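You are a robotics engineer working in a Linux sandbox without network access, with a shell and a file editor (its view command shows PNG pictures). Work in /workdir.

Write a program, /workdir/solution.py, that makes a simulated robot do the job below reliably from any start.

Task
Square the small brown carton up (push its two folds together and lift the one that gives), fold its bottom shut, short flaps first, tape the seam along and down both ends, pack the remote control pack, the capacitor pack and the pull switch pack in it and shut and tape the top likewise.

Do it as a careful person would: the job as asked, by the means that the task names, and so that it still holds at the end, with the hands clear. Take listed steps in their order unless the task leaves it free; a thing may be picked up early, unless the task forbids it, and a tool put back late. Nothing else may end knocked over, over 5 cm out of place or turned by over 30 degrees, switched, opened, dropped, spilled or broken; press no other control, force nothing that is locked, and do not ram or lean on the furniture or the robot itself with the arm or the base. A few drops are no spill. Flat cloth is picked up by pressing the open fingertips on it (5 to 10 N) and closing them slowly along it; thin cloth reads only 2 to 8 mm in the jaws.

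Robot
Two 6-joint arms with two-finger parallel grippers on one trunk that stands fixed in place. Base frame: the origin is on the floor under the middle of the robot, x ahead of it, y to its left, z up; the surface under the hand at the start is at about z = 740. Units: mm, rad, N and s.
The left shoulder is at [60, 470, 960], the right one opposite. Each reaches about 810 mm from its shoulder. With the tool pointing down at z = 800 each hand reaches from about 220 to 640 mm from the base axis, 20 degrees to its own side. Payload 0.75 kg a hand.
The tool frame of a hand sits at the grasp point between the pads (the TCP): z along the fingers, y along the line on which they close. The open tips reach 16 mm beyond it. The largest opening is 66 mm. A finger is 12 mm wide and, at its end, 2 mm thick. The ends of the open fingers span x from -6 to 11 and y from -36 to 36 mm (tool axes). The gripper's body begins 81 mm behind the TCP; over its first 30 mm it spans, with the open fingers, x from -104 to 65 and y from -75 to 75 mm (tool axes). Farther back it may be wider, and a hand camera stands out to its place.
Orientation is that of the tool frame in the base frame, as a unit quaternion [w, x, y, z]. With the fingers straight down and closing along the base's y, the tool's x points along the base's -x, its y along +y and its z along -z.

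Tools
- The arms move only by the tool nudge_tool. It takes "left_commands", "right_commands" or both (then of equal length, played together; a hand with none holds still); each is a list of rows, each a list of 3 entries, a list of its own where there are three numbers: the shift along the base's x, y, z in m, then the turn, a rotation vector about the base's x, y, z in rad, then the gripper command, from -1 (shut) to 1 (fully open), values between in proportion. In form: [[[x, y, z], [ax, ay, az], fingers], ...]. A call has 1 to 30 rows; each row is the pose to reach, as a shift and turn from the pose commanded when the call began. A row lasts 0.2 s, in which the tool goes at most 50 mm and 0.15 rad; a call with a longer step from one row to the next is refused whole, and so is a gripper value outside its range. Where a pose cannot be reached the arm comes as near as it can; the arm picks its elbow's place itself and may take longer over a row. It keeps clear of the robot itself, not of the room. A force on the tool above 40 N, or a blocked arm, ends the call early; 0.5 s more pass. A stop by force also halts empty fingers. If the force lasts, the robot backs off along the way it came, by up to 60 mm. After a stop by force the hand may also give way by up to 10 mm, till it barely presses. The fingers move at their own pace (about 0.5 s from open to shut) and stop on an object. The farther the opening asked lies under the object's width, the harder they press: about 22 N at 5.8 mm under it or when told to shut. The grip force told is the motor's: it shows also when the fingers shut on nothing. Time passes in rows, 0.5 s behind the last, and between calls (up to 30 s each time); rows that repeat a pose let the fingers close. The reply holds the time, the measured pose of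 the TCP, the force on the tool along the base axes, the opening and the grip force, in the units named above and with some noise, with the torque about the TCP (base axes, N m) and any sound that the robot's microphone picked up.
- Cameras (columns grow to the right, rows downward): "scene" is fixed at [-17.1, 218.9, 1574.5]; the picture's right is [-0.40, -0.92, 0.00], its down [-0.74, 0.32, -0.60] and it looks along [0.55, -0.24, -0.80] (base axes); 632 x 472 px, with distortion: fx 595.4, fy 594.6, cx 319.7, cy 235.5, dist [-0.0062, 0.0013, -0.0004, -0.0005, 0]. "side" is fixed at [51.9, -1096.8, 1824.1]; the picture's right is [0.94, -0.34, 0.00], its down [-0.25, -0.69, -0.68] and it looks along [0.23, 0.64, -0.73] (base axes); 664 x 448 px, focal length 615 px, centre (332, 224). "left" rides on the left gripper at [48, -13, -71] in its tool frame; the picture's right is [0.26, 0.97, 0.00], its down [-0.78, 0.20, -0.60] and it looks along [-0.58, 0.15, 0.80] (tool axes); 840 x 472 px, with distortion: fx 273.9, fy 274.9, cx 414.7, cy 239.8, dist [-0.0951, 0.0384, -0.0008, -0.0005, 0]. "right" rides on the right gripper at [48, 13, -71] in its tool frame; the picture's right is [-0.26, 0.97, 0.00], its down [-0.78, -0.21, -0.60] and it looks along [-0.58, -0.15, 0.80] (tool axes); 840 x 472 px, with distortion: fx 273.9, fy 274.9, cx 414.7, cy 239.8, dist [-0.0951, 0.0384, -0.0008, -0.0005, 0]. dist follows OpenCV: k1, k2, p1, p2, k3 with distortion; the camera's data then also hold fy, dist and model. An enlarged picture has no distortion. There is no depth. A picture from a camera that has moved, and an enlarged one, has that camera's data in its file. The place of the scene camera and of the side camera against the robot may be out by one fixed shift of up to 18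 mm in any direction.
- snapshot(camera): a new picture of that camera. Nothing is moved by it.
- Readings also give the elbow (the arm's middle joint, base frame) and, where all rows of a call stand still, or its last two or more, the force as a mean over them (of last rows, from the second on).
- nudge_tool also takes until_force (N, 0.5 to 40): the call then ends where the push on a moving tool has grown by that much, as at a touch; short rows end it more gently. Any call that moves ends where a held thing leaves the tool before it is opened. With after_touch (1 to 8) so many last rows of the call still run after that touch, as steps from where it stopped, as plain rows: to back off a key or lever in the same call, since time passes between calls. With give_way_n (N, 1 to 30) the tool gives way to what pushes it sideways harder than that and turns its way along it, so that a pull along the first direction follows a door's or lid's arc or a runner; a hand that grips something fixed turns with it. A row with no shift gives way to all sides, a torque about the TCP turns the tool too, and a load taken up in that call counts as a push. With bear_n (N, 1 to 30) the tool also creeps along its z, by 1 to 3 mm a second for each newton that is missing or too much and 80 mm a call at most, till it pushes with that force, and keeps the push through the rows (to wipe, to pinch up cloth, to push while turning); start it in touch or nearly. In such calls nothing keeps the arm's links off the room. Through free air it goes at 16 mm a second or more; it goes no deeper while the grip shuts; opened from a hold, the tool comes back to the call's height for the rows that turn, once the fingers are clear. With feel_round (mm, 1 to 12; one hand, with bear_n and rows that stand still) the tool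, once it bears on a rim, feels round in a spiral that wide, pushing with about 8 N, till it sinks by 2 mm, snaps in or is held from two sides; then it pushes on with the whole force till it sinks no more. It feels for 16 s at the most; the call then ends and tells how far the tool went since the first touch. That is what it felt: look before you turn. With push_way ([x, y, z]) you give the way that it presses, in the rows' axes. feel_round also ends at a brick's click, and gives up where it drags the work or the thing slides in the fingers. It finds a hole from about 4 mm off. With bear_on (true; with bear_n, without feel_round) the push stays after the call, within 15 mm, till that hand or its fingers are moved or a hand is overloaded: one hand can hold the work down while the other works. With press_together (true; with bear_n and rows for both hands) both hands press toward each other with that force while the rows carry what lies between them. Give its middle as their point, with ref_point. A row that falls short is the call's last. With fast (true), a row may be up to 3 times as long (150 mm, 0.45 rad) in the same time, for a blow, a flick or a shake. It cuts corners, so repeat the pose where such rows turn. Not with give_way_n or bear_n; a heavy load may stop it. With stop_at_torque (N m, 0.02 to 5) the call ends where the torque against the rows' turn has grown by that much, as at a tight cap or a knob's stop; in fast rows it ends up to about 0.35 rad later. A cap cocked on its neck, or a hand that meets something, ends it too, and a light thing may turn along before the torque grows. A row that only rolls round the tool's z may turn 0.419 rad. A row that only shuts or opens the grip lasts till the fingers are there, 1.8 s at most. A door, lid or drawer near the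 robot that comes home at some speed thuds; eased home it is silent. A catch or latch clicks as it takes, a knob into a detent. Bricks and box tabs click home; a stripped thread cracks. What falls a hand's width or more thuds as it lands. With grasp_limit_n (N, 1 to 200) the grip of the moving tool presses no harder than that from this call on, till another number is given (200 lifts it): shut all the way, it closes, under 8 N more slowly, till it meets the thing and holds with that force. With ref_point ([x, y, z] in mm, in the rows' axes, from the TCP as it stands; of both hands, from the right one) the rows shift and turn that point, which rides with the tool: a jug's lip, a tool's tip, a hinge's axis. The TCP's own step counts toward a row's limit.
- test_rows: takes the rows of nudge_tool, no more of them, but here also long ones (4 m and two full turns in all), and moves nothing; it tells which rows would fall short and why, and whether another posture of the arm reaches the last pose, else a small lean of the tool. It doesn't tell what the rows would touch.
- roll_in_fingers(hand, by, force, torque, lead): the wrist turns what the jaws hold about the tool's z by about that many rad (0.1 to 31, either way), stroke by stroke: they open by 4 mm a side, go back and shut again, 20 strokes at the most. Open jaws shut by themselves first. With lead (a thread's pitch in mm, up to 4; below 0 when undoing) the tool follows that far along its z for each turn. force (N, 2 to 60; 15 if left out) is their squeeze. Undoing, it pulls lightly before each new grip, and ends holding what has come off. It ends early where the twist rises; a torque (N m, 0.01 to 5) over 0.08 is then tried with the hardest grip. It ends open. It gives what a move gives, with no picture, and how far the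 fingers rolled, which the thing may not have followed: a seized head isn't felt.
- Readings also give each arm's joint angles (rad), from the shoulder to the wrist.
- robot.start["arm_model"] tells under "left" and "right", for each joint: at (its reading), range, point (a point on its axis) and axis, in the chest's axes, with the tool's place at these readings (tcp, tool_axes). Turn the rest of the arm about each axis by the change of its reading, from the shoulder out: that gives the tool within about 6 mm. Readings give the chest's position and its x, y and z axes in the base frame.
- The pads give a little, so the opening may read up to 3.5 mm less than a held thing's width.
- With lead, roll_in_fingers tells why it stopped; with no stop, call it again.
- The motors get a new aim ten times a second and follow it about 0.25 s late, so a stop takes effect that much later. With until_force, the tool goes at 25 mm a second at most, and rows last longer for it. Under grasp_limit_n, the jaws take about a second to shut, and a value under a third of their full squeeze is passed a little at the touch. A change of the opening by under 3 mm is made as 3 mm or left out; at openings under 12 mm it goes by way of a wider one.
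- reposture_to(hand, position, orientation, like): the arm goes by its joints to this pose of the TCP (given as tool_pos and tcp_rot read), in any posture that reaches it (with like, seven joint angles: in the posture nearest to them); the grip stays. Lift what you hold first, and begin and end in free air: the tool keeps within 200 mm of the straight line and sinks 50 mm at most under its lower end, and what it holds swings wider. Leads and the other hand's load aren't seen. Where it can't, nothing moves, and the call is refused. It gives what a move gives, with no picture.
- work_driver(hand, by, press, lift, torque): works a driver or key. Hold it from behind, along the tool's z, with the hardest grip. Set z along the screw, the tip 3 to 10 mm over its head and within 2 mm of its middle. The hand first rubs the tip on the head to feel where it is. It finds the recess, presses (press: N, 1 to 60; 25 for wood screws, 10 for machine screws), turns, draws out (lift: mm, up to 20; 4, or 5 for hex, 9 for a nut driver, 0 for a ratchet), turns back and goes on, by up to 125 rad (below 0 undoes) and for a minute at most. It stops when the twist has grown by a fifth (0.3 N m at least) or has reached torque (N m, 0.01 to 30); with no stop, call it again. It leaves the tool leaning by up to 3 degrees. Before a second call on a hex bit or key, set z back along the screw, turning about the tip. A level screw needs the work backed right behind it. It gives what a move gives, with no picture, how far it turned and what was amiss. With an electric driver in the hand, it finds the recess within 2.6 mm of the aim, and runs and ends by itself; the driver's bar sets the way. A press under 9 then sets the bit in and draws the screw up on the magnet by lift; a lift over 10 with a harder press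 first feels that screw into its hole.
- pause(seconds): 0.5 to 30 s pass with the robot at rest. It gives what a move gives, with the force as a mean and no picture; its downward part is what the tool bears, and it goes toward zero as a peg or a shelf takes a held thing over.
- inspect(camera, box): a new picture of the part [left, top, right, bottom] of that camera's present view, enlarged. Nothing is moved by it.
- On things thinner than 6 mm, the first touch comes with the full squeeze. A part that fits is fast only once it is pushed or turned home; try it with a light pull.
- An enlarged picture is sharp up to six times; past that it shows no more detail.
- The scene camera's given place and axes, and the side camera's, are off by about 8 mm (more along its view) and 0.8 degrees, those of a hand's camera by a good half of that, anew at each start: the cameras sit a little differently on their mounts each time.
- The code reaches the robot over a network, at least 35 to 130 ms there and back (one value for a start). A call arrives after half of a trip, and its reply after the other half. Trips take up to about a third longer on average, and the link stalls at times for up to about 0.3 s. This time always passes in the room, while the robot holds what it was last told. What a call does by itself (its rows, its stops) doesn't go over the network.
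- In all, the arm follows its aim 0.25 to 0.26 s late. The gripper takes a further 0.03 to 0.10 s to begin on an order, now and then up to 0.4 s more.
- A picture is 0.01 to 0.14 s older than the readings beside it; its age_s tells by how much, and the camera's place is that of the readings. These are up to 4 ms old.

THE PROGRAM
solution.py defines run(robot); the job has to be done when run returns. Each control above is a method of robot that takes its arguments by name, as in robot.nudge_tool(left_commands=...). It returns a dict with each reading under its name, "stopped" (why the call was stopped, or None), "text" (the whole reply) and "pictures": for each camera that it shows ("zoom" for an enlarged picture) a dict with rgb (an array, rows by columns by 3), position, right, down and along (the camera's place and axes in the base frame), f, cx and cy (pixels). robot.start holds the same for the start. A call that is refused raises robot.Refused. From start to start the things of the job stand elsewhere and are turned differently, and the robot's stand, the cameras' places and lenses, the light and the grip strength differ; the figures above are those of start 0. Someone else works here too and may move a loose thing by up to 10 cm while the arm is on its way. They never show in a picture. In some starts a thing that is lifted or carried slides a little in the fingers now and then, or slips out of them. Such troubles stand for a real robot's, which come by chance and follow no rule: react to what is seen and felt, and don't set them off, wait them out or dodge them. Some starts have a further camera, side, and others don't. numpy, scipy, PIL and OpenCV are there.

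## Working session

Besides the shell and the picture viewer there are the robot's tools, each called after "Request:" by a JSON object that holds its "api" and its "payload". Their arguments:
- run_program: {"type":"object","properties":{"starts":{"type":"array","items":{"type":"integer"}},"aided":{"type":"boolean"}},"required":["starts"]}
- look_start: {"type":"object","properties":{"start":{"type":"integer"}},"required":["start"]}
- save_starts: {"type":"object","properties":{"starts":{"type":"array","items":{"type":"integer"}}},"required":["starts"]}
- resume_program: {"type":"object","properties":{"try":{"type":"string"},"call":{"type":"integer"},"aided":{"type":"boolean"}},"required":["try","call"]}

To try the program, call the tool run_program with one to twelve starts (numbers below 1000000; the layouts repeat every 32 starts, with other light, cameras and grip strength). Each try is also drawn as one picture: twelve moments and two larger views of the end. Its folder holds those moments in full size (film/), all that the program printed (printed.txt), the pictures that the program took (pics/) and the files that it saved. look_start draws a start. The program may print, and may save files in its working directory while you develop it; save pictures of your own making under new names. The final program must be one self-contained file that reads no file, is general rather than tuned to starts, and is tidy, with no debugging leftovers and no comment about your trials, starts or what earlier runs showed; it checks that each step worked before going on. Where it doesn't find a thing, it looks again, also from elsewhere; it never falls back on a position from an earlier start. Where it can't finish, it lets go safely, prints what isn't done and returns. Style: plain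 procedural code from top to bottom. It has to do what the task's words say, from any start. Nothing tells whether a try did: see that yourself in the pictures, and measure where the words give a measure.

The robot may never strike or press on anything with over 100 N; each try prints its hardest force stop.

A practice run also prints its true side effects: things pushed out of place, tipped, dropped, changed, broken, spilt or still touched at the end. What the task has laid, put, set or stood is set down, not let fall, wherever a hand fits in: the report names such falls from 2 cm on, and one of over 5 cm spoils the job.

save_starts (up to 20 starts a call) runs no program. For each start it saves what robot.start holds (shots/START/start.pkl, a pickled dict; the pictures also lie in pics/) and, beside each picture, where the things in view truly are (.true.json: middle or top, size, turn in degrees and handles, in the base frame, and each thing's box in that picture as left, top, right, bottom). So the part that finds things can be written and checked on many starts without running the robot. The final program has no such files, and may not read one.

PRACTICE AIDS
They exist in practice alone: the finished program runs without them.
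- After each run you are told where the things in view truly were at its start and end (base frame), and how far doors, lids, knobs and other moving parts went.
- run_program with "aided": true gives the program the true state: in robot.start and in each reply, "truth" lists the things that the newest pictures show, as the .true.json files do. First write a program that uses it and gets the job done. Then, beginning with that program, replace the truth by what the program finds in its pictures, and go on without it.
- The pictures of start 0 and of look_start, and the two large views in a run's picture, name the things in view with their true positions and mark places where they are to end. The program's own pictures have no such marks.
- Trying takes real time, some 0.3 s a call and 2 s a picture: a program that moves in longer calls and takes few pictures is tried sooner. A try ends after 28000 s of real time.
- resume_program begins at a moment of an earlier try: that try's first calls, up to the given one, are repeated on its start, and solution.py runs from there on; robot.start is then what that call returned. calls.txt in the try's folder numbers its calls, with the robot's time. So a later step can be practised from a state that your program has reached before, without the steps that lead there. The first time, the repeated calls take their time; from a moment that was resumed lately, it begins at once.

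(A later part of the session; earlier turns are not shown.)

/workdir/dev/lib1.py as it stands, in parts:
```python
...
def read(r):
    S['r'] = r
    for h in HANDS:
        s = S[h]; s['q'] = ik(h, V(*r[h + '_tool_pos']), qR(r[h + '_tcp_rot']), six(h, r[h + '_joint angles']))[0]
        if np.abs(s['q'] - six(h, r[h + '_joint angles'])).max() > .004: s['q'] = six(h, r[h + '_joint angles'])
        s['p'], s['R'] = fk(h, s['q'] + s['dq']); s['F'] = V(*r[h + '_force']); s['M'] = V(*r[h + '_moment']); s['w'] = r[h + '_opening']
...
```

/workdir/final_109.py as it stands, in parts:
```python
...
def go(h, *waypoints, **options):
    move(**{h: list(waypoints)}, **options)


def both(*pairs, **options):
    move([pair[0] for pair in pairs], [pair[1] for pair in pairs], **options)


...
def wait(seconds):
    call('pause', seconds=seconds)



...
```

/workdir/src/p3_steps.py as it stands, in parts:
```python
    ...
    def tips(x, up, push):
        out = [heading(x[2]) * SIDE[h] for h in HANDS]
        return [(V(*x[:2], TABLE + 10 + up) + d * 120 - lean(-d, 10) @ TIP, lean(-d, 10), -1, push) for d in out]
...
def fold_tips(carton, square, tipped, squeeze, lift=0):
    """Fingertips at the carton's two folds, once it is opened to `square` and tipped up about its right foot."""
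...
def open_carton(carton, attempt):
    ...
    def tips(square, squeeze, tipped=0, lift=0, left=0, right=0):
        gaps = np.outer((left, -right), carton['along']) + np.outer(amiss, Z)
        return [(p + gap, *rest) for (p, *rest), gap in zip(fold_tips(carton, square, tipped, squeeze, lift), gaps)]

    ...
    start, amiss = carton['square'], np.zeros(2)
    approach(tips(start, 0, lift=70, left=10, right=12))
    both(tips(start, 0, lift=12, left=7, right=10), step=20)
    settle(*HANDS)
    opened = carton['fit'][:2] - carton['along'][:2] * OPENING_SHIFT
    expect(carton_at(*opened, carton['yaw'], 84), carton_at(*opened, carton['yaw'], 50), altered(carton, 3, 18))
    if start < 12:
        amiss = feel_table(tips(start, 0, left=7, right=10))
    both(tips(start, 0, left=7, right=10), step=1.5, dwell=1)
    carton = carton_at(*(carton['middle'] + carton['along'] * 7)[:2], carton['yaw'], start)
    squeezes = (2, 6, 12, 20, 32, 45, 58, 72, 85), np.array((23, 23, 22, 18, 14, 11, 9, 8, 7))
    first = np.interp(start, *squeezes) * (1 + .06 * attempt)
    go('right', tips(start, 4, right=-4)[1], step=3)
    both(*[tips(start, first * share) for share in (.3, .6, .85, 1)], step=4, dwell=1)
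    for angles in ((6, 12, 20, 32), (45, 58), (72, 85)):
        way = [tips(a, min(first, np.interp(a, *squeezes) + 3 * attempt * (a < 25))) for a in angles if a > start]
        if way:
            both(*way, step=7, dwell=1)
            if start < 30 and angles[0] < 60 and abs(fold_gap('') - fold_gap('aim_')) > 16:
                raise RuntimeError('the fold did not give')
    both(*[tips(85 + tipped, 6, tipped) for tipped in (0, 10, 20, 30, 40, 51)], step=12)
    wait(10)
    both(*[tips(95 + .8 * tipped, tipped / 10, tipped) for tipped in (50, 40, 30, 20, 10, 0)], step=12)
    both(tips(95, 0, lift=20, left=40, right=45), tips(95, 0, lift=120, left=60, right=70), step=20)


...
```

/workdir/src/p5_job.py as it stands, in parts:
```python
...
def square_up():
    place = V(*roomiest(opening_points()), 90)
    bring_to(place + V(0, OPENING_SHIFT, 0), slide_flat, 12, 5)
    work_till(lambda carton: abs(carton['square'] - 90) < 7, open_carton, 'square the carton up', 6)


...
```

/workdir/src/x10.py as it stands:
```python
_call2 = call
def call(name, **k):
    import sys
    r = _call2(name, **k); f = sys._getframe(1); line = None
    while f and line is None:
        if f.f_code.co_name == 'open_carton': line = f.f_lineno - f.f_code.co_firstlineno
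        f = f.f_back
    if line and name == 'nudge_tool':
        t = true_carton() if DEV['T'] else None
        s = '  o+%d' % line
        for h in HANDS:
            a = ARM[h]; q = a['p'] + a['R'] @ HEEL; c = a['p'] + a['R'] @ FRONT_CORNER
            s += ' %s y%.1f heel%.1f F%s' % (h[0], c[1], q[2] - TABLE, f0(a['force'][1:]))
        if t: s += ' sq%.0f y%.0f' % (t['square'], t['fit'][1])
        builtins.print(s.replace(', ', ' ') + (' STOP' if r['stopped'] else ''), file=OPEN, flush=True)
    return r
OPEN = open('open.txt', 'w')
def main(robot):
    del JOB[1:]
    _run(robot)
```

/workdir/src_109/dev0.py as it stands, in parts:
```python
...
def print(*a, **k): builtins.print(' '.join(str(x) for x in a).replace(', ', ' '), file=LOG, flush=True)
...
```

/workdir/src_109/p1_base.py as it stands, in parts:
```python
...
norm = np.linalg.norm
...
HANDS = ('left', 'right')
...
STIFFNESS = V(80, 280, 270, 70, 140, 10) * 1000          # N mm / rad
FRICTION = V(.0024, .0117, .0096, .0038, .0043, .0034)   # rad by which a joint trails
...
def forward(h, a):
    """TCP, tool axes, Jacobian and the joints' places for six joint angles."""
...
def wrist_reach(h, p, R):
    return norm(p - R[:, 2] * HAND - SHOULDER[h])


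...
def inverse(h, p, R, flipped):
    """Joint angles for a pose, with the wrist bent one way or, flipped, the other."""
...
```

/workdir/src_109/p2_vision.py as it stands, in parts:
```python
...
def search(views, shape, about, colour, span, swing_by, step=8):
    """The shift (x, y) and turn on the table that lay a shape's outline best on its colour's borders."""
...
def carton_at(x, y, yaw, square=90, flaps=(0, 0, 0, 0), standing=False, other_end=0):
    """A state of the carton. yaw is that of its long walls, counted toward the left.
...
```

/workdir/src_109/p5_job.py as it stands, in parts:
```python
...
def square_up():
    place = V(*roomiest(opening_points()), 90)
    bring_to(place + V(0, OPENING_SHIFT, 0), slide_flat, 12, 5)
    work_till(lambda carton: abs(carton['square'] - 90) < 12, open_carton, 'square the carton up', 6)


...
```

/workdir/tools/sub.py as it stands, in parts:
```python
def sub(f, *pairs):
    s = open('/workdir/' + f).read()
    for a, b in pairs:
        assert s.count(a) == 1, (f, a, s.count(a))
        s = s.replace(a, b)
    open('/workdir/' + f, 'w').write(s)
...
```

```bash
cd /workdir; sed -n 94,98p runs/114_start162/calls.txt | cut -c1-400; cat > /tmp/j.py <<'E'
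import numpy as np
exec(''.join(open('/workdir/src/'+f).read() for f in ['p1_base.py','p2_vision.py','p3_steps.py']))
np.set_printoptions(precision=1,suppress=True,linewidth=200)
for y in (-19,60):
  c=carton_at(358,y,91,2)
  for t in (0,20,40,46,51):
    P=fold_tips(c,85+t,t,6)
    for h,(p,R,g,push) in list(zip(HANDS,P))[:1]:
        a=inverse(h,p,R,False); J=forward(h,a)[2]
        fr=FRICTION*STIFFNESS
        M=np.linalg.inv(J.T)[:3]*fr
        print(y,t,h,p,np.degrees(a),'fric by joint',np.linalg.norm(M,axis=0), 'reach',wrist_reach(h,p,R))
E
python /tmp/j.py; grep -hE "^ *[0-9]+ [0-9]+ open_carton\+28" runs/11[1-4]*/trace.txt | cut -c1-150
```

```text
94 161.7 s nudge_tool
95 166.6 s nudge_tool
96 167.4 s reposture_to
97 168.2 s reposture_to
98 169.0 s reposture_to
-19 0 left [356.9  46.1 759.4] [ -42.4   42.   107.2 -103.7   35.5  140.3] fric by joint [ 0.5 10.8 11.5  1.4  0.9  0.2] reach 405.40478358068117
-19 20 left [357.1  33.1 834.4] [-43.3  32.  107.5 -93.4  34.9 125.8] fric by joint [ 0.5 10.8 11.5  1.4  1.   0.2] reach 404.46882275933683
-19 40 left [357.8  -4.8 900.3] [-46.5  27.5 100.2 -81.4  34.  107.4] fric by joint [ 0.4 10.7 12.2  1.3  1.1  0.2] reach 432.2257711927471
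-19 46 left [358.  -20.4 917. ] [-47.8  27.5  96.7 -77.8  33.8 101.7] fric by joint [ 0.4 10.7 12.6  1.3  1.2  0.2] reach 445.0060787228426
-19 51 left [358.3 -34.7 929.7] [-48.9  28.   93.3 -74.4  33.6  96.7] fric by joint [ 0.4 10.8 13.   1.3  1.2  0.2] reach 457.06285864868835
60 0 left [356.9 125.1 759.4] [ -32.8   37.8  118.8 -102.9   41.5  150.2] fric by joint [ 0.5 11.2 10.6  1.3  0.8  0.2] reach 357.9598521855594
60 20 left [357.1 112.1 834.4] [-34.   26.3 119.5 -93.5  41.  135.4] fric by joint [ 0.5 11.3 10.6  1.3  1.   0.2] reach 354.9750306954506
60 40 left [357.8  74.2 900.3] [-38.2  19.9 113.7 -84.8  39.6 118.4] fric by joint [ 0.5 11.  11.   1.2  1.2  0.2] reach 379.3268902585416
60 46 left [358.   58.6 917. ] [-39.9  19.3 110.9 -82.4  39.  113.4] fric by joint [ 0.5 10.9 11.2  1.2  1.2  0.2] reach 390.9224114015549
60 51 left [358.3  44.3 929.7] [-41.4  19.3 108.1 -80.3  38.4 109.2] fric by joint [ 0.5 10.8 11.4  1.1  1.2  0.2] reach 401.9427261233727
73 133 open_carton+28 l[328 53 932] F[0 10 -3] w0 r[323 -131 904] F[-2 -10 17] w0 c[321 -41 92 125 0 0 0 0] z902
73 130 open_carton+28 l[348 44 931] F[1 5 -2] w0 r[349 -137 890] F[4 -1 -3] w0 c[355 -49 88 125 0 0 0 0] z908
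97 178 open_carton+28 l[375 71 930] F[0 5 -2] w0 r[367 -108 888] F[6 0 -4] w0 c[371 -21 88 125 0 0 0 0] z906
72 126 open_carton+28 l[354 56 934] F[1 4 -3] w0 r[353 -123 888] F[5 0 -3] w0 c[356 -35 89 125 0 0 0 0] z908
73 129 open_carton+28 l[354 -41 933] F[-3 10 1] w0 r[353 -220 890] F[6 -2 -2] w0 c[348 -132 91 125 0 0 0 0] z908
72 130 open_carton+28 l[315 -13 929] F[-2 7 -3] w0 r[315 -193 903] F[-1 -9 14] w0 c[321 -105 89 125 0 0 0 0] z906
73 131 open_carton+28 l[321 50 926] F[1 6 -7] w0 r[326 -132 903] F[0 -8 14] w0 c[323 -42 91 125 0 0 0 0] z904
72 128 open_carton+28 l[350 39 931] F[0 4 -3] w0 r[347 -140 889] F[5 -1 -3] w0 c[354 -53 88 125 0 0 0 0] z908
97 177 open_carton+28 l[368 58 932] F[0 5 -3] w0 r[369 -121 888] F[5 -1 -3] w0 c[367 -34 90 125 0 0 0 0] z906
93 164 open_carton+28 l[309 -14 930] F[0 5 -2] w0 r[308 -193 890] F[3 0 -3] w0 c[307 -106 90 125 0 0 0 0] z906
73 127 open_carton+28 l[313 52 931] F[0 5 -4] w0 r[311 -129 889] F[5 -1 -2] w0 c[313 -40 89 125 0 0 0 0] z906
73 132 open_carton+28 l[322 51 924] F[1 5 -8] w0 r[323 -131 904] F[-1 -8 15] w0 c[324 -41 91 125 0 0 0 0] z904
93 183 open_carton+28 l[333 30 930] F[2 6 -3] w0 r[326 -151 888] F[5 -2 -3] w0 c[330 -62 87 125 0 0 0 0] z906
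97 169 open_carton+28 l[373 61 929] F[1 7 -5] w0 r[373 -119 887] F[4 0 -2] w0 c[372 -31 89 125 0 0 0 0] z906
73 129 open_carton+28 l[354 -39 928] F[-3 11 -2] w0 r[358 -219 904] F[-1 -9 14] w0 c[360 -130 93 125 0 0 0 0] z905
93 179 open_carton+28 l[361 -52 929] F[-4 9 1] w0 r[360 -231 891] F[6 -2 -1] w0 c[364 -135 91 123 0 0 0 0] z884
97 172 open_carton+28 l[316 12 932] F[-1 8 -1] w0 r[333 -166 889] F[5 -1 -4] w0 c[328 -79 96 125 1 0 0 0] z908
73 131 open_carton+28 l[352 75 931] F[0 4 -3] w0 r[357 -104 888] F[5 1 -2] w0 c[350 -17 91 125 0 0 0 0] z906
72 125 open_carton+28 l[379 26 930] F[0 5 -3] w0 r[372 -153 889] F[5 0 -2] w0 c[378 -65 86 125 0 0 0 0] z906
95 166 open_carton+28 l[355 -29 925] F[1 0 0] w0 r[357 -214 889] F[-3 -3 -2] w0 c[352 -123 91 124 0 0 0 0] z903
96 167 open_carton+28 l[355 -28 924] F[-2 2 -1] w0 c[352 -123 91 124 0 0 0 0] z903
97 168 open_carton+28 r[358 -215 889] F[0 -1 -2] w0 c[353 -123 92 124 0 0 0 0] z903
180 313 open_carton+28 l[357 42 927] F[-1 6 -2] w0 r[379 -137 888] F[7 -1 -2] w0 c[369 -50 98 125 0 0 0 0] z904
72 128 open_carton+28 l[308 -19 934] F[-1 7 1] w0 r[308 -197 890] F[5 0 -3] w0 c[310 -110 91 125 -1 0 0 0] z908
```

```bash
cd /workdir; for d in runs/11[1-4]_start*; do echo "== $d"; python3 - "$d" <<'E'
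import sys,re
L=[l.strip() for l in open(sys.argv[1]+'/open.txt')]
att=[];cur=None
for l in L:
    k=int(re.match(r'o\+(\d+)',l).group(1))
    if k==10: cur=[];att.append(cur)
    if cur is not None and k>=15: cur.append((k,l))
for a in att:
    if not a or int(re.search(r'sq(\d+)',a[0][1]).group(1))>12: continue
    s=[]
    for k,l in a:
        m=re.search(r'r y(\S+) heel(\S+) F\[(\S+) (\S+)\] sq(\d+)',l)
        if k in(15,16,20,21) or (k==25) : s.append('%d:h%s F%s,%s%s%s'%(k,m.group(2),m.group(3),m.group(4),' sq'+m.group(5) if k==25 else '',' STOP' if 'STOP' in l else ''))
        if k==31: s.append('REST '+m.group(5))
    print('   ',' | '.join(s))
E
done
```

```text
== runs/111_start136
    15:h8.2 F-1,2 | 15:h-1.8 F-5,6 | 16:h4.8 F1,-4 | 20:h4.3 F-12,3 | 21:h4.1 F-23,-3 | 25:h70.8 F-13,0 sq30 | 25:h122.5 F-8,4 sq56 | 25:h149.7 F-1,12 sq86 | REST 78
== runs/111_start145
    15:h6.5 F-2,2 | 15:h0.3 F-5,11 | 16:h1.1 F2,-4 | 20:h2.4 F-17,10 | 21:h2.9 F-25,-2 | 25:h74.2 F-13,1 sq33 | 25:h124.5 F-7,4 sq60 | 25:h142.6 F2,4 sq93 | REST 92
== runs/111_start148
    15:h6.4 F-2,3 | 15:h-0.4 F-8,9 | 16:h0.2 F0,-3 | 20:h0.5 F-12,6 | 21:h1.0 F-22,-2 | 25:h66.4 F-17,-1 sq13 | 25:h115.5 F-21,4 sq20
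    15:h5.2 F0,2 | 15:h-0.3 F-6,12 | 16:h0.1 F1,-2 | 20:h1.7 F-12,3 | 21:h2.4 F-25,-3 | 25:h71.0 F-12,0 sq32 | 25:h122.0 F-7,3 sq59 | 25:h142.0 F3,4 sq90 | REST 92
== runs/111_start152
    15:h5.5 F1,3 | 15:h0.3 F-4,12 | 16:h0.5 F4,-2 | 20:h0.7 F-16,8 | 21:h1.0 F-24,-1 | 25:h71.6 F-13,1 sq32 | 25:h121.9 F-8,5 sq58 | 25:h142.6 F4,2 sq92 | REST 92
== runs/111_start162
    15:h5.4 F-3,3 | 15:h0.4 F-10,20 | 16:h1.2 F0,-3 | 20:h1.3 F-12,7 | 21:h1.7 F-23,-4 | 25:h73.2 F-13,0 sq33 | 25:h121.5 F-7,3 sq58 | 25:h142.2 F1,4 sq91 | REST 92
== runs/111_start165
    15:h5.0 F-2,2 | 15:h1.2 F-11,24 | 16:h1.6 F0,-4 | 20:h3.3 F-16,10 | 21:h3.0 F-24,-1 | 25:h72.3 F-14,1 sq30 | 25:h124.3 F-9,5 sq56 | 25:h152.0 F0,14 sq87 | REST 80
== runs/112_start136
    15:h8.9 F-1,3 | 15:h-1.2 F-2,2 | 16:h0.9 F1,-4 | 20:h0.7 F-15,7 | 21:h1.6 F-26,-1 | 25:h70.3 F-15,0 sq30 | 25:h122.5 F-9,6 sq56 | 25:h149.8 F-1,14 sq86 | REST 83
== runs/112_start140
    15:h4.0 F0,2 | 15:h1.7 F-6,16 | 16:h1.8 F2,-2 | 20:h1.6 F-18,10 | 21:h1.5 F-28,-2 | 25:h73.5 F-15,2 sq32 | 25:h123.4 F-8,4 sq59 | 25:h143.5 F3,5 sq91 | REST 92
== runs/112_start148
    15:h4.6 F-3,3 | 15:h-0.2 F-7,9 | 16:h-0.1 F-12,16 | 20:h-0.1 F-16,16 | 21:h0.5 F-28,1 | 25:h65.4 F-18,-1 sq13 | 25:h114.4 F-20,4 sq20
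    15:h7.2 F-1,2 | 15:h-0.1 F-6,6 | 16:h-0.1 F-8,13 | 20:h0.1 F-17,13 | 21:h0.6 F-28,-1 | 25:h73.2 F-13,1 sq32 | 25:h122.6 F-8,3 sq59 | 25:h142.2 F2,4 sq91 | REST 92
== runs/112_start165
    15:h4.6 F0,2 | 15:h1.0 F-8,26 | 16:h1.1 F-3,7 | 20:h1.5 F0,8 STOP
    15:h4.6 F1,2 | 15:h1.1 F-7,25 | 16:h1.2 F3,-2 | 20:h1.4 F-14,14 | 21:h1.4 F-28,-2 | 25:h72.9 F-14,0 sq32 | 25:h123.3 F-10,6 sq59 | 25:h142.7 F2,5 sq91 | REST 92
== runs/112_start168
    15:h6.4 F-3,2 | 15:h-0.0 F-10,13 | 16:h0.1 F-10,17 | 20:h0.3 F-18,16 | 21:h0.7 F-29,-1 | 25:h72.9 F-15,2 sq32 | 25:h122.2 F-9,5 sq58 | 25:h142.4 F2,4 sq91 | REST 92
== runs/113_start136
    15:h6.0 F0,2 | 15:h-2.0 F-1,8 | 16:h1.5 F3,-4 | 20:h4.2 F-14,4 | 21:h4.6 F-21,-2 | 25:h66.5 F-14,0 sq28 | 25:h119.8 F-9,6 sq55 | 25:h149.8 F-1,15 sq86 | REST 82
== runs/113_start152
    15:h6.3 F-2,3 | 15:h0.6 F-8,9 | 16:h0.7 F-3,2 | 20:h0.6 F-16,11 | 21:h1.1 F-24,-1 | 25:h65.0 F-18,1 sq13 | 25:h112.7 F-22,3 sq20
    15:h5.9 F0,2 | 15:h0.3 F-4,8 | 16:h0.6 F-2,0 | 20:h0.6 F-18,10 | 21:h0.7 F-25,-1 | 25:h67.3 F-16,1 sq30 | 25:h119.8 F-10,5 sq57 | 25:h142.5 F2,8 sq91 | REST 92
== runs/113_start162
    15:h4.6 F-2,3 | 15:h0.4 F-4,13 | 16:h1.4 F4,-3 | 20:h2.5 F-12,6 | 21:h3.0 F-24,-1 | 25:h71.9 F-15,1 sq30 | 25:h122.7 F-9,5 sq55 | 25:h150.8 F-1,12 sq85 | REST 82
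== runs/113_start165
    15:h6.2 F0,2 | 15:h1.2 F-6,20 | 16:h1.4 F1,-4 | 20:h3.3 F-14,9 | 21:h3.1 F-23,-4 | 25:h69.5 F-16,1 sq28 | 25:h121.6 F-10,6 sq54 | 25:h138.4 F-1,1 sq67 STOP
== runs/114_start148
    15:h5.7 F-3,3 | 15:h-0.2 F-5,6 | 16:h-0.2 F-8,11 | 20:h0.2 F-13,8 | 21:h0.5 F-23,-2 | 25:h67.1 F-14,0 sq30 | 25:h120.6 F-8,4 sq57 | 25:h142.0 F1,6 sq90 | REST 92
== runs/114_start152
    15:h5.4 F-1,2 | 15:h0.4 F-2,8 | 16:h0.4 F-6,14 | 20:h0.7 F-12,9 | 21:h0.9 F-24,-2 | 25:h69.0 F-13,1 sq31 | 25:h121.5 F-8,4 sq58 | 25:h142.0 F4,6 sq90 | REST 92
== runs/114_start162
    15:h6.9 F0,2 | 15:h0.4 F-5,13 | 16:h0.5 F-5,11 | 20:h0.8 F-5,8 STOP
    15:h5.3 F1,4 | 15:h0.2 F-3,13 | 16:h0.4 F-4,12 | 20:h0.5 F-17,13 | 21:h1.3 F-21,-3 | 25:h69.8 F-15,1 sq31 | 25:h120.5 F-8,4 sq57 | 25:h142.4 F1,6 sq91
== runs/114_start165
    15:h5.9 F1,2 | 15:h1.1 F-4,16 | 16:h1.1 F3,-3 | 20:h2.2 F-14,11 | 21:h2.1 F-21,-4 | 25:h70.9 F-14,1 sq32 | 25:h121.5 F-9,6 sq58 | 25:h142.2 F2,5 sq91 | REST 92
```

```bash
cd /workdir; for f in runs/*/log.txt; do python3 - "$f" <<'E'
import sys,re
L=open(sys.argv[1]).read().split('\n')
last=None
for i,l in enumerate(L):
    m=re.match(r'\s+carton \[(-?\d+) (-?\d+) (-?\d+) (-?\d+)',l)
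    if m: last=m.groups()
    if 'quarter_turn' in l and last:
        if abs(int(last[3])-90)>4: print(sys.argv[1],last,[x[:60] for x in L if x.startswith('Stopped')], L[-2][:40])
        break
E
done
```

```text
runs/070_start0/log.txt ('381', '-56', '88', '79') ['Stopped: could not pack the remote control pack. Not done: p'] END call 360 t 630 real 675
runs/070_start14/log.txt ('337', '-68', '87', '79') [] END call 429 t 854 real 998
runs/070_start17/log.txt ('375', '-36', '87', '81') ['Stopped: could not spread the long flaps. Not done: pack the'] END call 343 t 667 real 731
runs/070_start19/log.txt ('365', '-69', '86', '78') ['Stopped: the right arm cannot reach [ 259. -183. 1088.]. Not'] END call 204 t 419 real 511
runs/070_start5/log.txt ('366', '-58', '88', '78') [] END call 437 t 878 real 1017
runs/071_start0/log.txt ('383', '-57', '89', '78') ['Stopped: could not tape the seam. Not done: shut and tape it'] END call 401 t 793 real 920
runs/071_start17/log.txt ('374', '-37', '88', '81') ['Stopped: could not pack the remote control pack. Not done: p'] END call 355 t 664 real 649
runs/071_start19/log.txt ('366', '-69', '87', '79') ['Stopped: could not pack the capacitor pack. Not done: pack t'] END call 432 t 750 real 716
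runs/071_start23/log.txt ('361', '-96', '88', '79') ['Stopped: the carton is not to be made out. Not done: shut an'] END call 193 t 372 real 369
runs/071_start25/log.txt ('375', '-68', '87', '79') ['Stopped: could not pack the pull switch pack. Not done: pack'] END call 450 t 822 real 837
runs/077_start15/log.txt ('367', '-120', '87', '78') ['Stopped: could not tape the seam. Not done: shut and tape it'] END call 566 t 1110 real 1310
runs/077_start17/log.txt ('376', '-37', '88', '80') ['Stopped: could not tape the seam. Not done: shut and tape it'] END call 515 t 992 real 1113
runs/077_start19/log.txt ('375', '-24', '88', '78') ['Stopped: could not tape the seam. Not done: shut and tape it'] END call 462 t 868 real 972
runs/077_start23/log.txt ('363', '-106', '87', '79') ['Stopped: could not tape the seam. Not done: shut and tape it'] END call 532 t 1094 real 1290
runs/079_start17/log.txt ('382', '-37', '87', '80') [] END call 452 t 881 real 1038
runs/079_start2/log.txt ('370', '-114', '87', '79') ['Stopped: could not tape the seam. Not done: shut and tape it'] END call 545 t 968 real 1163
runs/079_start23/log.txt ('357', '-106', '88', '80') ['Stopped: could not tape the seam. Not done: shut and tape it'] END call 818 t 1657 real 2070
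runs/079_start25/log.txt ('370', '-22', '88', '78') [] END call 527 t 1061 real 1276
runs/086_start33/log.txt ('369', '-80', '91', '78') [] END call 685 t 1315 real 1775
runs/086_start45/log.txt ('374', '-96', '89', '80') [] END call 672 t 1290 real 1738
runs/086_start52/log.txt ('371', '-3', '89', '79') [] END call 953 t 1946 real 2737
runs/086_start55/log.txt ('364', '-105', '87', '78') [] END call 454 t 888 real 1125
runs/087_start36/log.txt ('371', '-67', '87', '79') [] END call 489 t 921 real 1098
runs/087_start40/log.txt ('340', '-29', '89', '80') [] END call 496 t 980 real 1188
runs/087_start41/log.txt ('358', '-33', '90', '79') [] END call 479 t 917 real 1119
runs/087_start42/log.txt ('365', '-20', '89', '80') [] END call 743 t 1410 real 1823
runs/087_start44/log.txt ('367', '-8', '88', '79') [] END call 482 t 906 real 1088
runs/087_start48/log.txt ('344', '-9', '88', '79') [] END call 605 t 1151 real 1522
runs/091_start53/log.txt ('345', '-27', '89', '79') ['Stopped: could not tape the seam. Not done: shut and tape it'] END call 851 t 1684 real 2129
runs/091_start54/log.txt ('365', '-28', '87', '78') [] END call 552 t 1074 real 1272
runs/091_start74/log.txt ('369', '-10', '88', '79') [] END call 958 t 1734 real 2040
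runs/091_start87/log.txt ('350', '-101', '87', '80') ['Stopped: the carton is not to be made out. Not done: shut an'] END call 296 t 593 real 708
runs/092_start32/log.txt ('382', '-59', '89', '80') [] END call 463 t 881 real 971
runs/092_start34/log.txt ('372', '-122', '88', '79') [] END call 656 t 1240 real 1446
runs/092_start38/log.txt ('369', '-35', '79', '80') ['Stopped: an arm was stopped: stopped in row 4 (left hand): t'] END call 357 t 710 real 827
runs/092_start53/log.txt ('344', '-26', '91', '79') ['Stopped: the tape gun is not to be seen. Not done: shut and '] END call 568 t 1094 real 1199
runs/093_start38/log.txt ('314', '-31', '86', '79') [] END call 491 t 940 real 1212
runs/093_start43/log.txt ('368', '4', '90', '80') [] END call 502 t 944 real 1162
runs/093_start46/log.txt ('314', '-44', '86', '79') [] END call 485 t 935 real 1180
runs/093_start47/log.txt ('369', '-121', '88', '80') [] END call 461 t 913 real 1155
runs/093_start49/log.txt ('367', '-38', '88', '80') [] END call 462 t 883 real 1122
runs/093_start51/log.txt ('371', '-24', '91', '79') ['Stopped: could not pack the capacitor pack. Not done: pack t'] END call 406 t 713 real 821
runs/095_start101/log.txt ('326', '-97', '88', '83') [] END call 478 t 929 real 1103
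runs/095_start103/log.txt ('332', '-34', '91', '79') [] END call 469 t 902 real 1075
runs/095_start110/log.txt ('316', '-54', '87', '80') [] END call 558 t 1114 real 1282
runs/096_start10/log.txt ('369', '-14', '89', '80') [] END call 852 t 1505 real 1635
runs/096_start13/log.txt ('377', '-96', '88', '79') [] END call 831 t 1542 real 1749
runs/096_start21/log.txt ('351', '-26', '90', '81') ['Stopped: could not put the tape gun back. Not done: drops.'] END call 551 t 1031 real 1189
runs/097_start10/log.txt ('362', '-15', '89', '80') ['Stopped: the tape gun is not to be seen. Not done: drops.'] END call 709 t 1247 real 1428
runs/097_start13/log.txt ('376', '-97', '88', '80') ['Stopped: the carton is not to be made out. Not done: drops.'] END call 258 t 488 real 608
runs/097_start2/log.txt ('372', '-117', '87', '79') [] END call 738 t 1330 real 1508
runs/097_start21/log.txt ('355', '-26', '90', '79') ['Stopped: the carton is not to be made out. Not done: drops.'] END call 315 t 608 real 735
```

```bash
cd /workdir; cat > /tmp/e.py <<'E'
exec(open('/workdir/tools/sub.py').read())
sub('src/p3_steps.py',
("""    both(tips(start, 0, left=7, right=10), step=1.5, dwell=1)
    carton = carton_at(*(carton['middle'] + carton['along'] * 7)[:2], carton['yaw'], start)
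""","""    both((tips(start, 0, left=7)[0], tips(start, 0, lift=3, right=10)[1]), step=1.5, dwell=1)
    carton = carton_at(*(carton['middle'] + carton['along'] * 7)[:2], carton['yaw'], start)
"""),
("""    go('right', tips(start, 4, right=-4)[1], step=3)
""","""    go('right', tips(start, 0, right=6)[1], tips(start, 2, right=0)[1], step=2)
"""),
("""    both(*[tips(85 + tipped, 6, tipped) for tipped in (0, 10, 20, 30, 40, 51)], step=12)
    wait(10)
""","""    both(*[tips(85 + tipped, 6, tipped) for tipped in (0, 10, 20, 30, 40)], step=12)
    try:
        both(tips(136, 6, 51), step=8)
    except RuntimeError:
        print('The walls bend no farther.')
    wait(10)
"""))
sub('src/p5_job.py',("abs(carton['square'] - 90) < 7","abs(carton['square'] - 90) < 12"))
E
python /tmp/e.py; grep -n "def open_carton" -A40 src/p3_steps.py | cat -n | sed -n 10,42p; cat tools/b.sh; diff <(sed -n '/^def open_carton/,/^# ----/p' final_109.py) <(sed -n '/^def open_carton/,/^# ----/p' src/p3_steps.py)
```

```text
    10	240-    approach(tips(start, 0, lift=70, left=10, right=12))
    11	241-    both(tips(start, 0, lift=12, left=7, right=10), step=20)
    12	242-    settle(*HANDS)
    13	243-    opened = carton['fit'][:2] - carton['along'][:2] * OPENING_SHIFT
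    14	244-    expect(carton_at(*opened, carton['yaw'], 84), carton_at(*opened, carton['yaw'], 50), altered(carton, 3, 18))
    15	245-    if start < 12:
    16	246-        amiss = feel_table(tips(start, 0, left=7, right=10))
    17	247-    both((tips(start, 0, left=7)[0], tips(start, 0, lift=3, right=10)[1]), step=1.5, dwell=1)
    18	248-    carton = carton_at(*(carton['middle'] + carton['along'] * 7)[:2], carton['yaw'], start)
    19	249-    squeezes = (2, 6, 12, 20, 32, 45, 58, 72, 85), np.array((23, 23, 22, 18, 14, 11, 9, 8, 7))
    20	250-    first = np.interp(start, *squeezes) * (1 + .06 * attempt)
    21	251-    go('right', tips(start, 0, right=6)[1], tips(start, 2, right=0)[1], step=2)
    22	252-    both(*[tips(start, first * share) for share in (.3, .6, .85, 1)], step=4, dwell=1)
    23	253-    for angles in ((6, 12, 20, 32), (45, 58), (72, 85)):
    24	254-        way = [tips(a, min(first, np.interp(a, *squeezes) + 3 * attempt * (a < 25))) for a in angles if a > start]
    25	255-        if way:
    26	256-            both(*way, step=7, dwell=1)
    27	257-            if start < 30 and angles[0] < 60 and abs(fold_gap('') - fold_gap('aim_')) > 16:
    28	258-                raise RuntimeError('the fold did not give')
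    29	259-    both(*[tips(85 + tipped, 6, tipped) for tipped in (0, 10, 20, 30, 40)], step=12)
    30	260-    try:
    31	261-        both(tips(136, 6, 51), step=8)
    32	262-    except RuntimeError:
    33	263-        print('The walls bend no farther.')
    34	264-    wait(10)
    35	265-    both(*[tips(95 + .8 * tipped, tipped / 10, tipped) for tipped in (50, 40, 30, 20, 10, 0)], step=12)
    36	266-    both(tips(95, 0, lift=20, left=40, right=45), tips(95, 0, lift=120, left=60, right=70), step=20)
    37	267-
    38	268-
    39	269-# ---------------------------------------------------------------- turning and moving the carton
    40	270-
    41	271-def clamp(carton, tipped, roll, out, up, squeeze=0, gap=0, lift=0):
#!/bin/bash
# b.sh files... : dev build = src/p*.py + dev0 + files
cd /workdir; cat src/p[0-9]_*.py src/dev0.py "$@" > solution.py; python3 -m py_compile solution.py && echo ok
4,5c4
<         lower = np.interp(square, (6, 20), (2 * min(attempt, 3), 0))
<         gaps = carton['along'] * left, -carton['along'] * right - Z * lower
---
>         gaps = np.outer((left, -right), carton['along']) + np.outer(amiss, Z)
10c9
<     start = carton['square']
---
>     start, amiss = carton['square'], np.zeros(2)
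16,17c15,17
<     both(tips(start, 0, left=7, right=10), step=4, dwell=1)
<     settle('right')
---
>     if start < 12:
>         amiss = feel_table(tips(start, 0, left=7, right=10))
>     both((tips(start, 0, left=7)[0], tips(start, 0, lift=3, right=10)[1]), step=1.5, dwell=1)
19,21c19,21
<     squeezes = (2, 6, 12, 20, 32, 45, 58, 72, 85), np.array((22, 22, 21, 17, 14, 11, 9, 8, 7))
<     first = np.interp(start, *squeezes) * (1 + .1 * attempt)
<     go('right', tips(start, 4, right=-4)[1], step=5)
---
>     squeezes = (2, 6, 12, 20, 32, 45, 58, 72, 85), np.array((23, 23, 22, 18, 14, 11, 9, 8, 7))
>     first = np.interp(start, *squeezes) * (1 + .06 * attempt)
>     go('right', tips(start, 0, right=6)[1], tips(start, 2, right=0)[1], step=2)
29c29,33
<     both(*[tips(85 + tipped, 6, tipped) for tipped in (0, 10, 20, 30, 40, 51)], step=12)
---
>     both(*[tips(85 + tipped, 6, tipped) for tipped in (0, 10, 20, 30, 40)], step=12)
>     try:
>         both(tips(136, 6, 51), step=8)
>     except RuntimeError:
>         print('The walls bend no farther.')
32c36
<     both(tips(95, 0, lift=10, left=40, right=45), tips(95, 0, lift=120, left=60, right=70), step=20)
---
>     both(tips(95, 0, lift=20, left=40, right=45), tips(95, 0, lift=120, left=60, right=70), step=20)
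```

```bash
cd /workdir; cat > /tmp/e.py <<'E'
exec(open('/workdir/tools/sub.py').read())
sub('src/p3_steps.py',
("tips(start, 0, right=6)[1], tips(start, 2, right=0)[1], step=2)","tips(start, 0, right=8)[1], tips(start, 4, right=-2)[1], step=2)"))
E
python /tmp/e.py; for d in runs/11[1-4]_start*; do echo "$d $(grep -E 'o\+(16|20|21) ' $d/open.txt | head -3 | sed -E 's/.*l y([-0-9.]+).*r y([-0-9.]+) heel([-0-9.]+) F(\[[^]]*\]) sq[0-9]+ y(.*)/r\2 h\3 \4 c\5/' | tr '\n' '|')"; done; tools/b.sh src/dev1.py src/x10.py
```

```text
runs/111_start136 r-138.1 h4.8 [1 -4] c55|r-120.7 h4.3 [-12 3] c66|r-121.4 h4.1 [-23 -3] c65|
runs/111_start145 r-140.0 h1.1 [2 -4] c53|r-127.0 h2.4 [-17 10] c59|r-126.1 h2.9 [-25 -2] c60|
runs/111_start148 r-108.4 h0.2 [0 -3] c84|r-92.0 h0.5 [-12 6] c94|r-91.6 h1.0 [-22 -2] c94|
runs/111_start152 r-128.2 h0.5 [4 -2] c66|r-111.8 h0.7 [-16 8] c75|r-111.3 h1.0 [-24 -1] c76|
runs/111_start162 r-225.0 h1.2 [0 -3] c-32|r-209.1 h1.3 [-12 7] c-22|r-208.7 h1.7 [-23 -4] c-22|
runs/111_start165 r-198.7 h1.6 [0 -4] c-8|r-184.9 h3.3 [-16 10] c1|r-184.2 h3.0 [-24 -1] c2|
runs/112_start136 r-138.2 h0.9 [1 -4] c56|r-124.2 h0.7 [-15 7] c64|r-122.7 h1.6 [-26 -1] c65|
runs/112_start140 r-147.6 h1.8 [2 -2] c48|r-133.1 h1.6 [-18 10] c53|r-132.5 h1.5 [-28 -2] c54|
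runs/112_start148 r-107.9 h-0.1 [-12 16] c84|r-94.2 h-0.1 [-16 16] c92|r-92.9 h0.5 [-28 1] c93|
runs/112_start165 r-200.4 h1.1 [-3 7] c-6|r-198.7 h1.5 [0 8] c-6 STOP|r-200.4 h1.2 [3 -2] c-6|
runs/112_start168 r-132.7 h0.1 [-10 17] c59|r-120.0 h0.3 [-18 16] c67|r-119.6 h0.7 [-29 -1] c68|
runs/113_start136 r-139.7 h1.5 [3 -4] c56|r-121.5 h4.2 [-14 4] c66|r-120.7 h4.6 [-21 -2] c67|
runs/113_start152 r-122.2 h0.7 [-3 2] c72|r-106.5 h0.6 [-16 11] c80|r-106.1 h1.1 [-24 -1] c81|
runs/113_start162 r-226.2 h1.4 [4 -3] c-31|r-211.3 h2.5 [-12 6] c-25|r-209.1 h3.0 [-24 -1] c-23|
runs/113_start165 r-200.9 h1.4 [1 -4] c-5|r-182.3 h3.3 [-14 9] c4|r-182.5 h3.1 [-23 -4] c4|
runs/114_start148 r-108.5 h-0.2 [-8 11] c84|r-92.6 h0.2 [-13 8] c94|r-91.7 h0.5 [-23 -2] c94|
runs/114_start152 r-160.8 h0.4 [-6 14] c34|r-142.5 h0.7 [-12 9] c44|r-142.3 h0.9 [-24 -2] c44|
runs/114_start162 r-218.5 h0.5 [-5 11] c-26|r-216.1 h0.8 [-5 8] c-26 STOP|r-221.7 h0.4 [-4 12] c-26|
runs/114_start165 r-204.2 h1.1 [3 -3] c-10|r-187.6 h2.2 [-14 11] c-1|r-186.7 h2.1 [-21 -4] c-0|
ok
```

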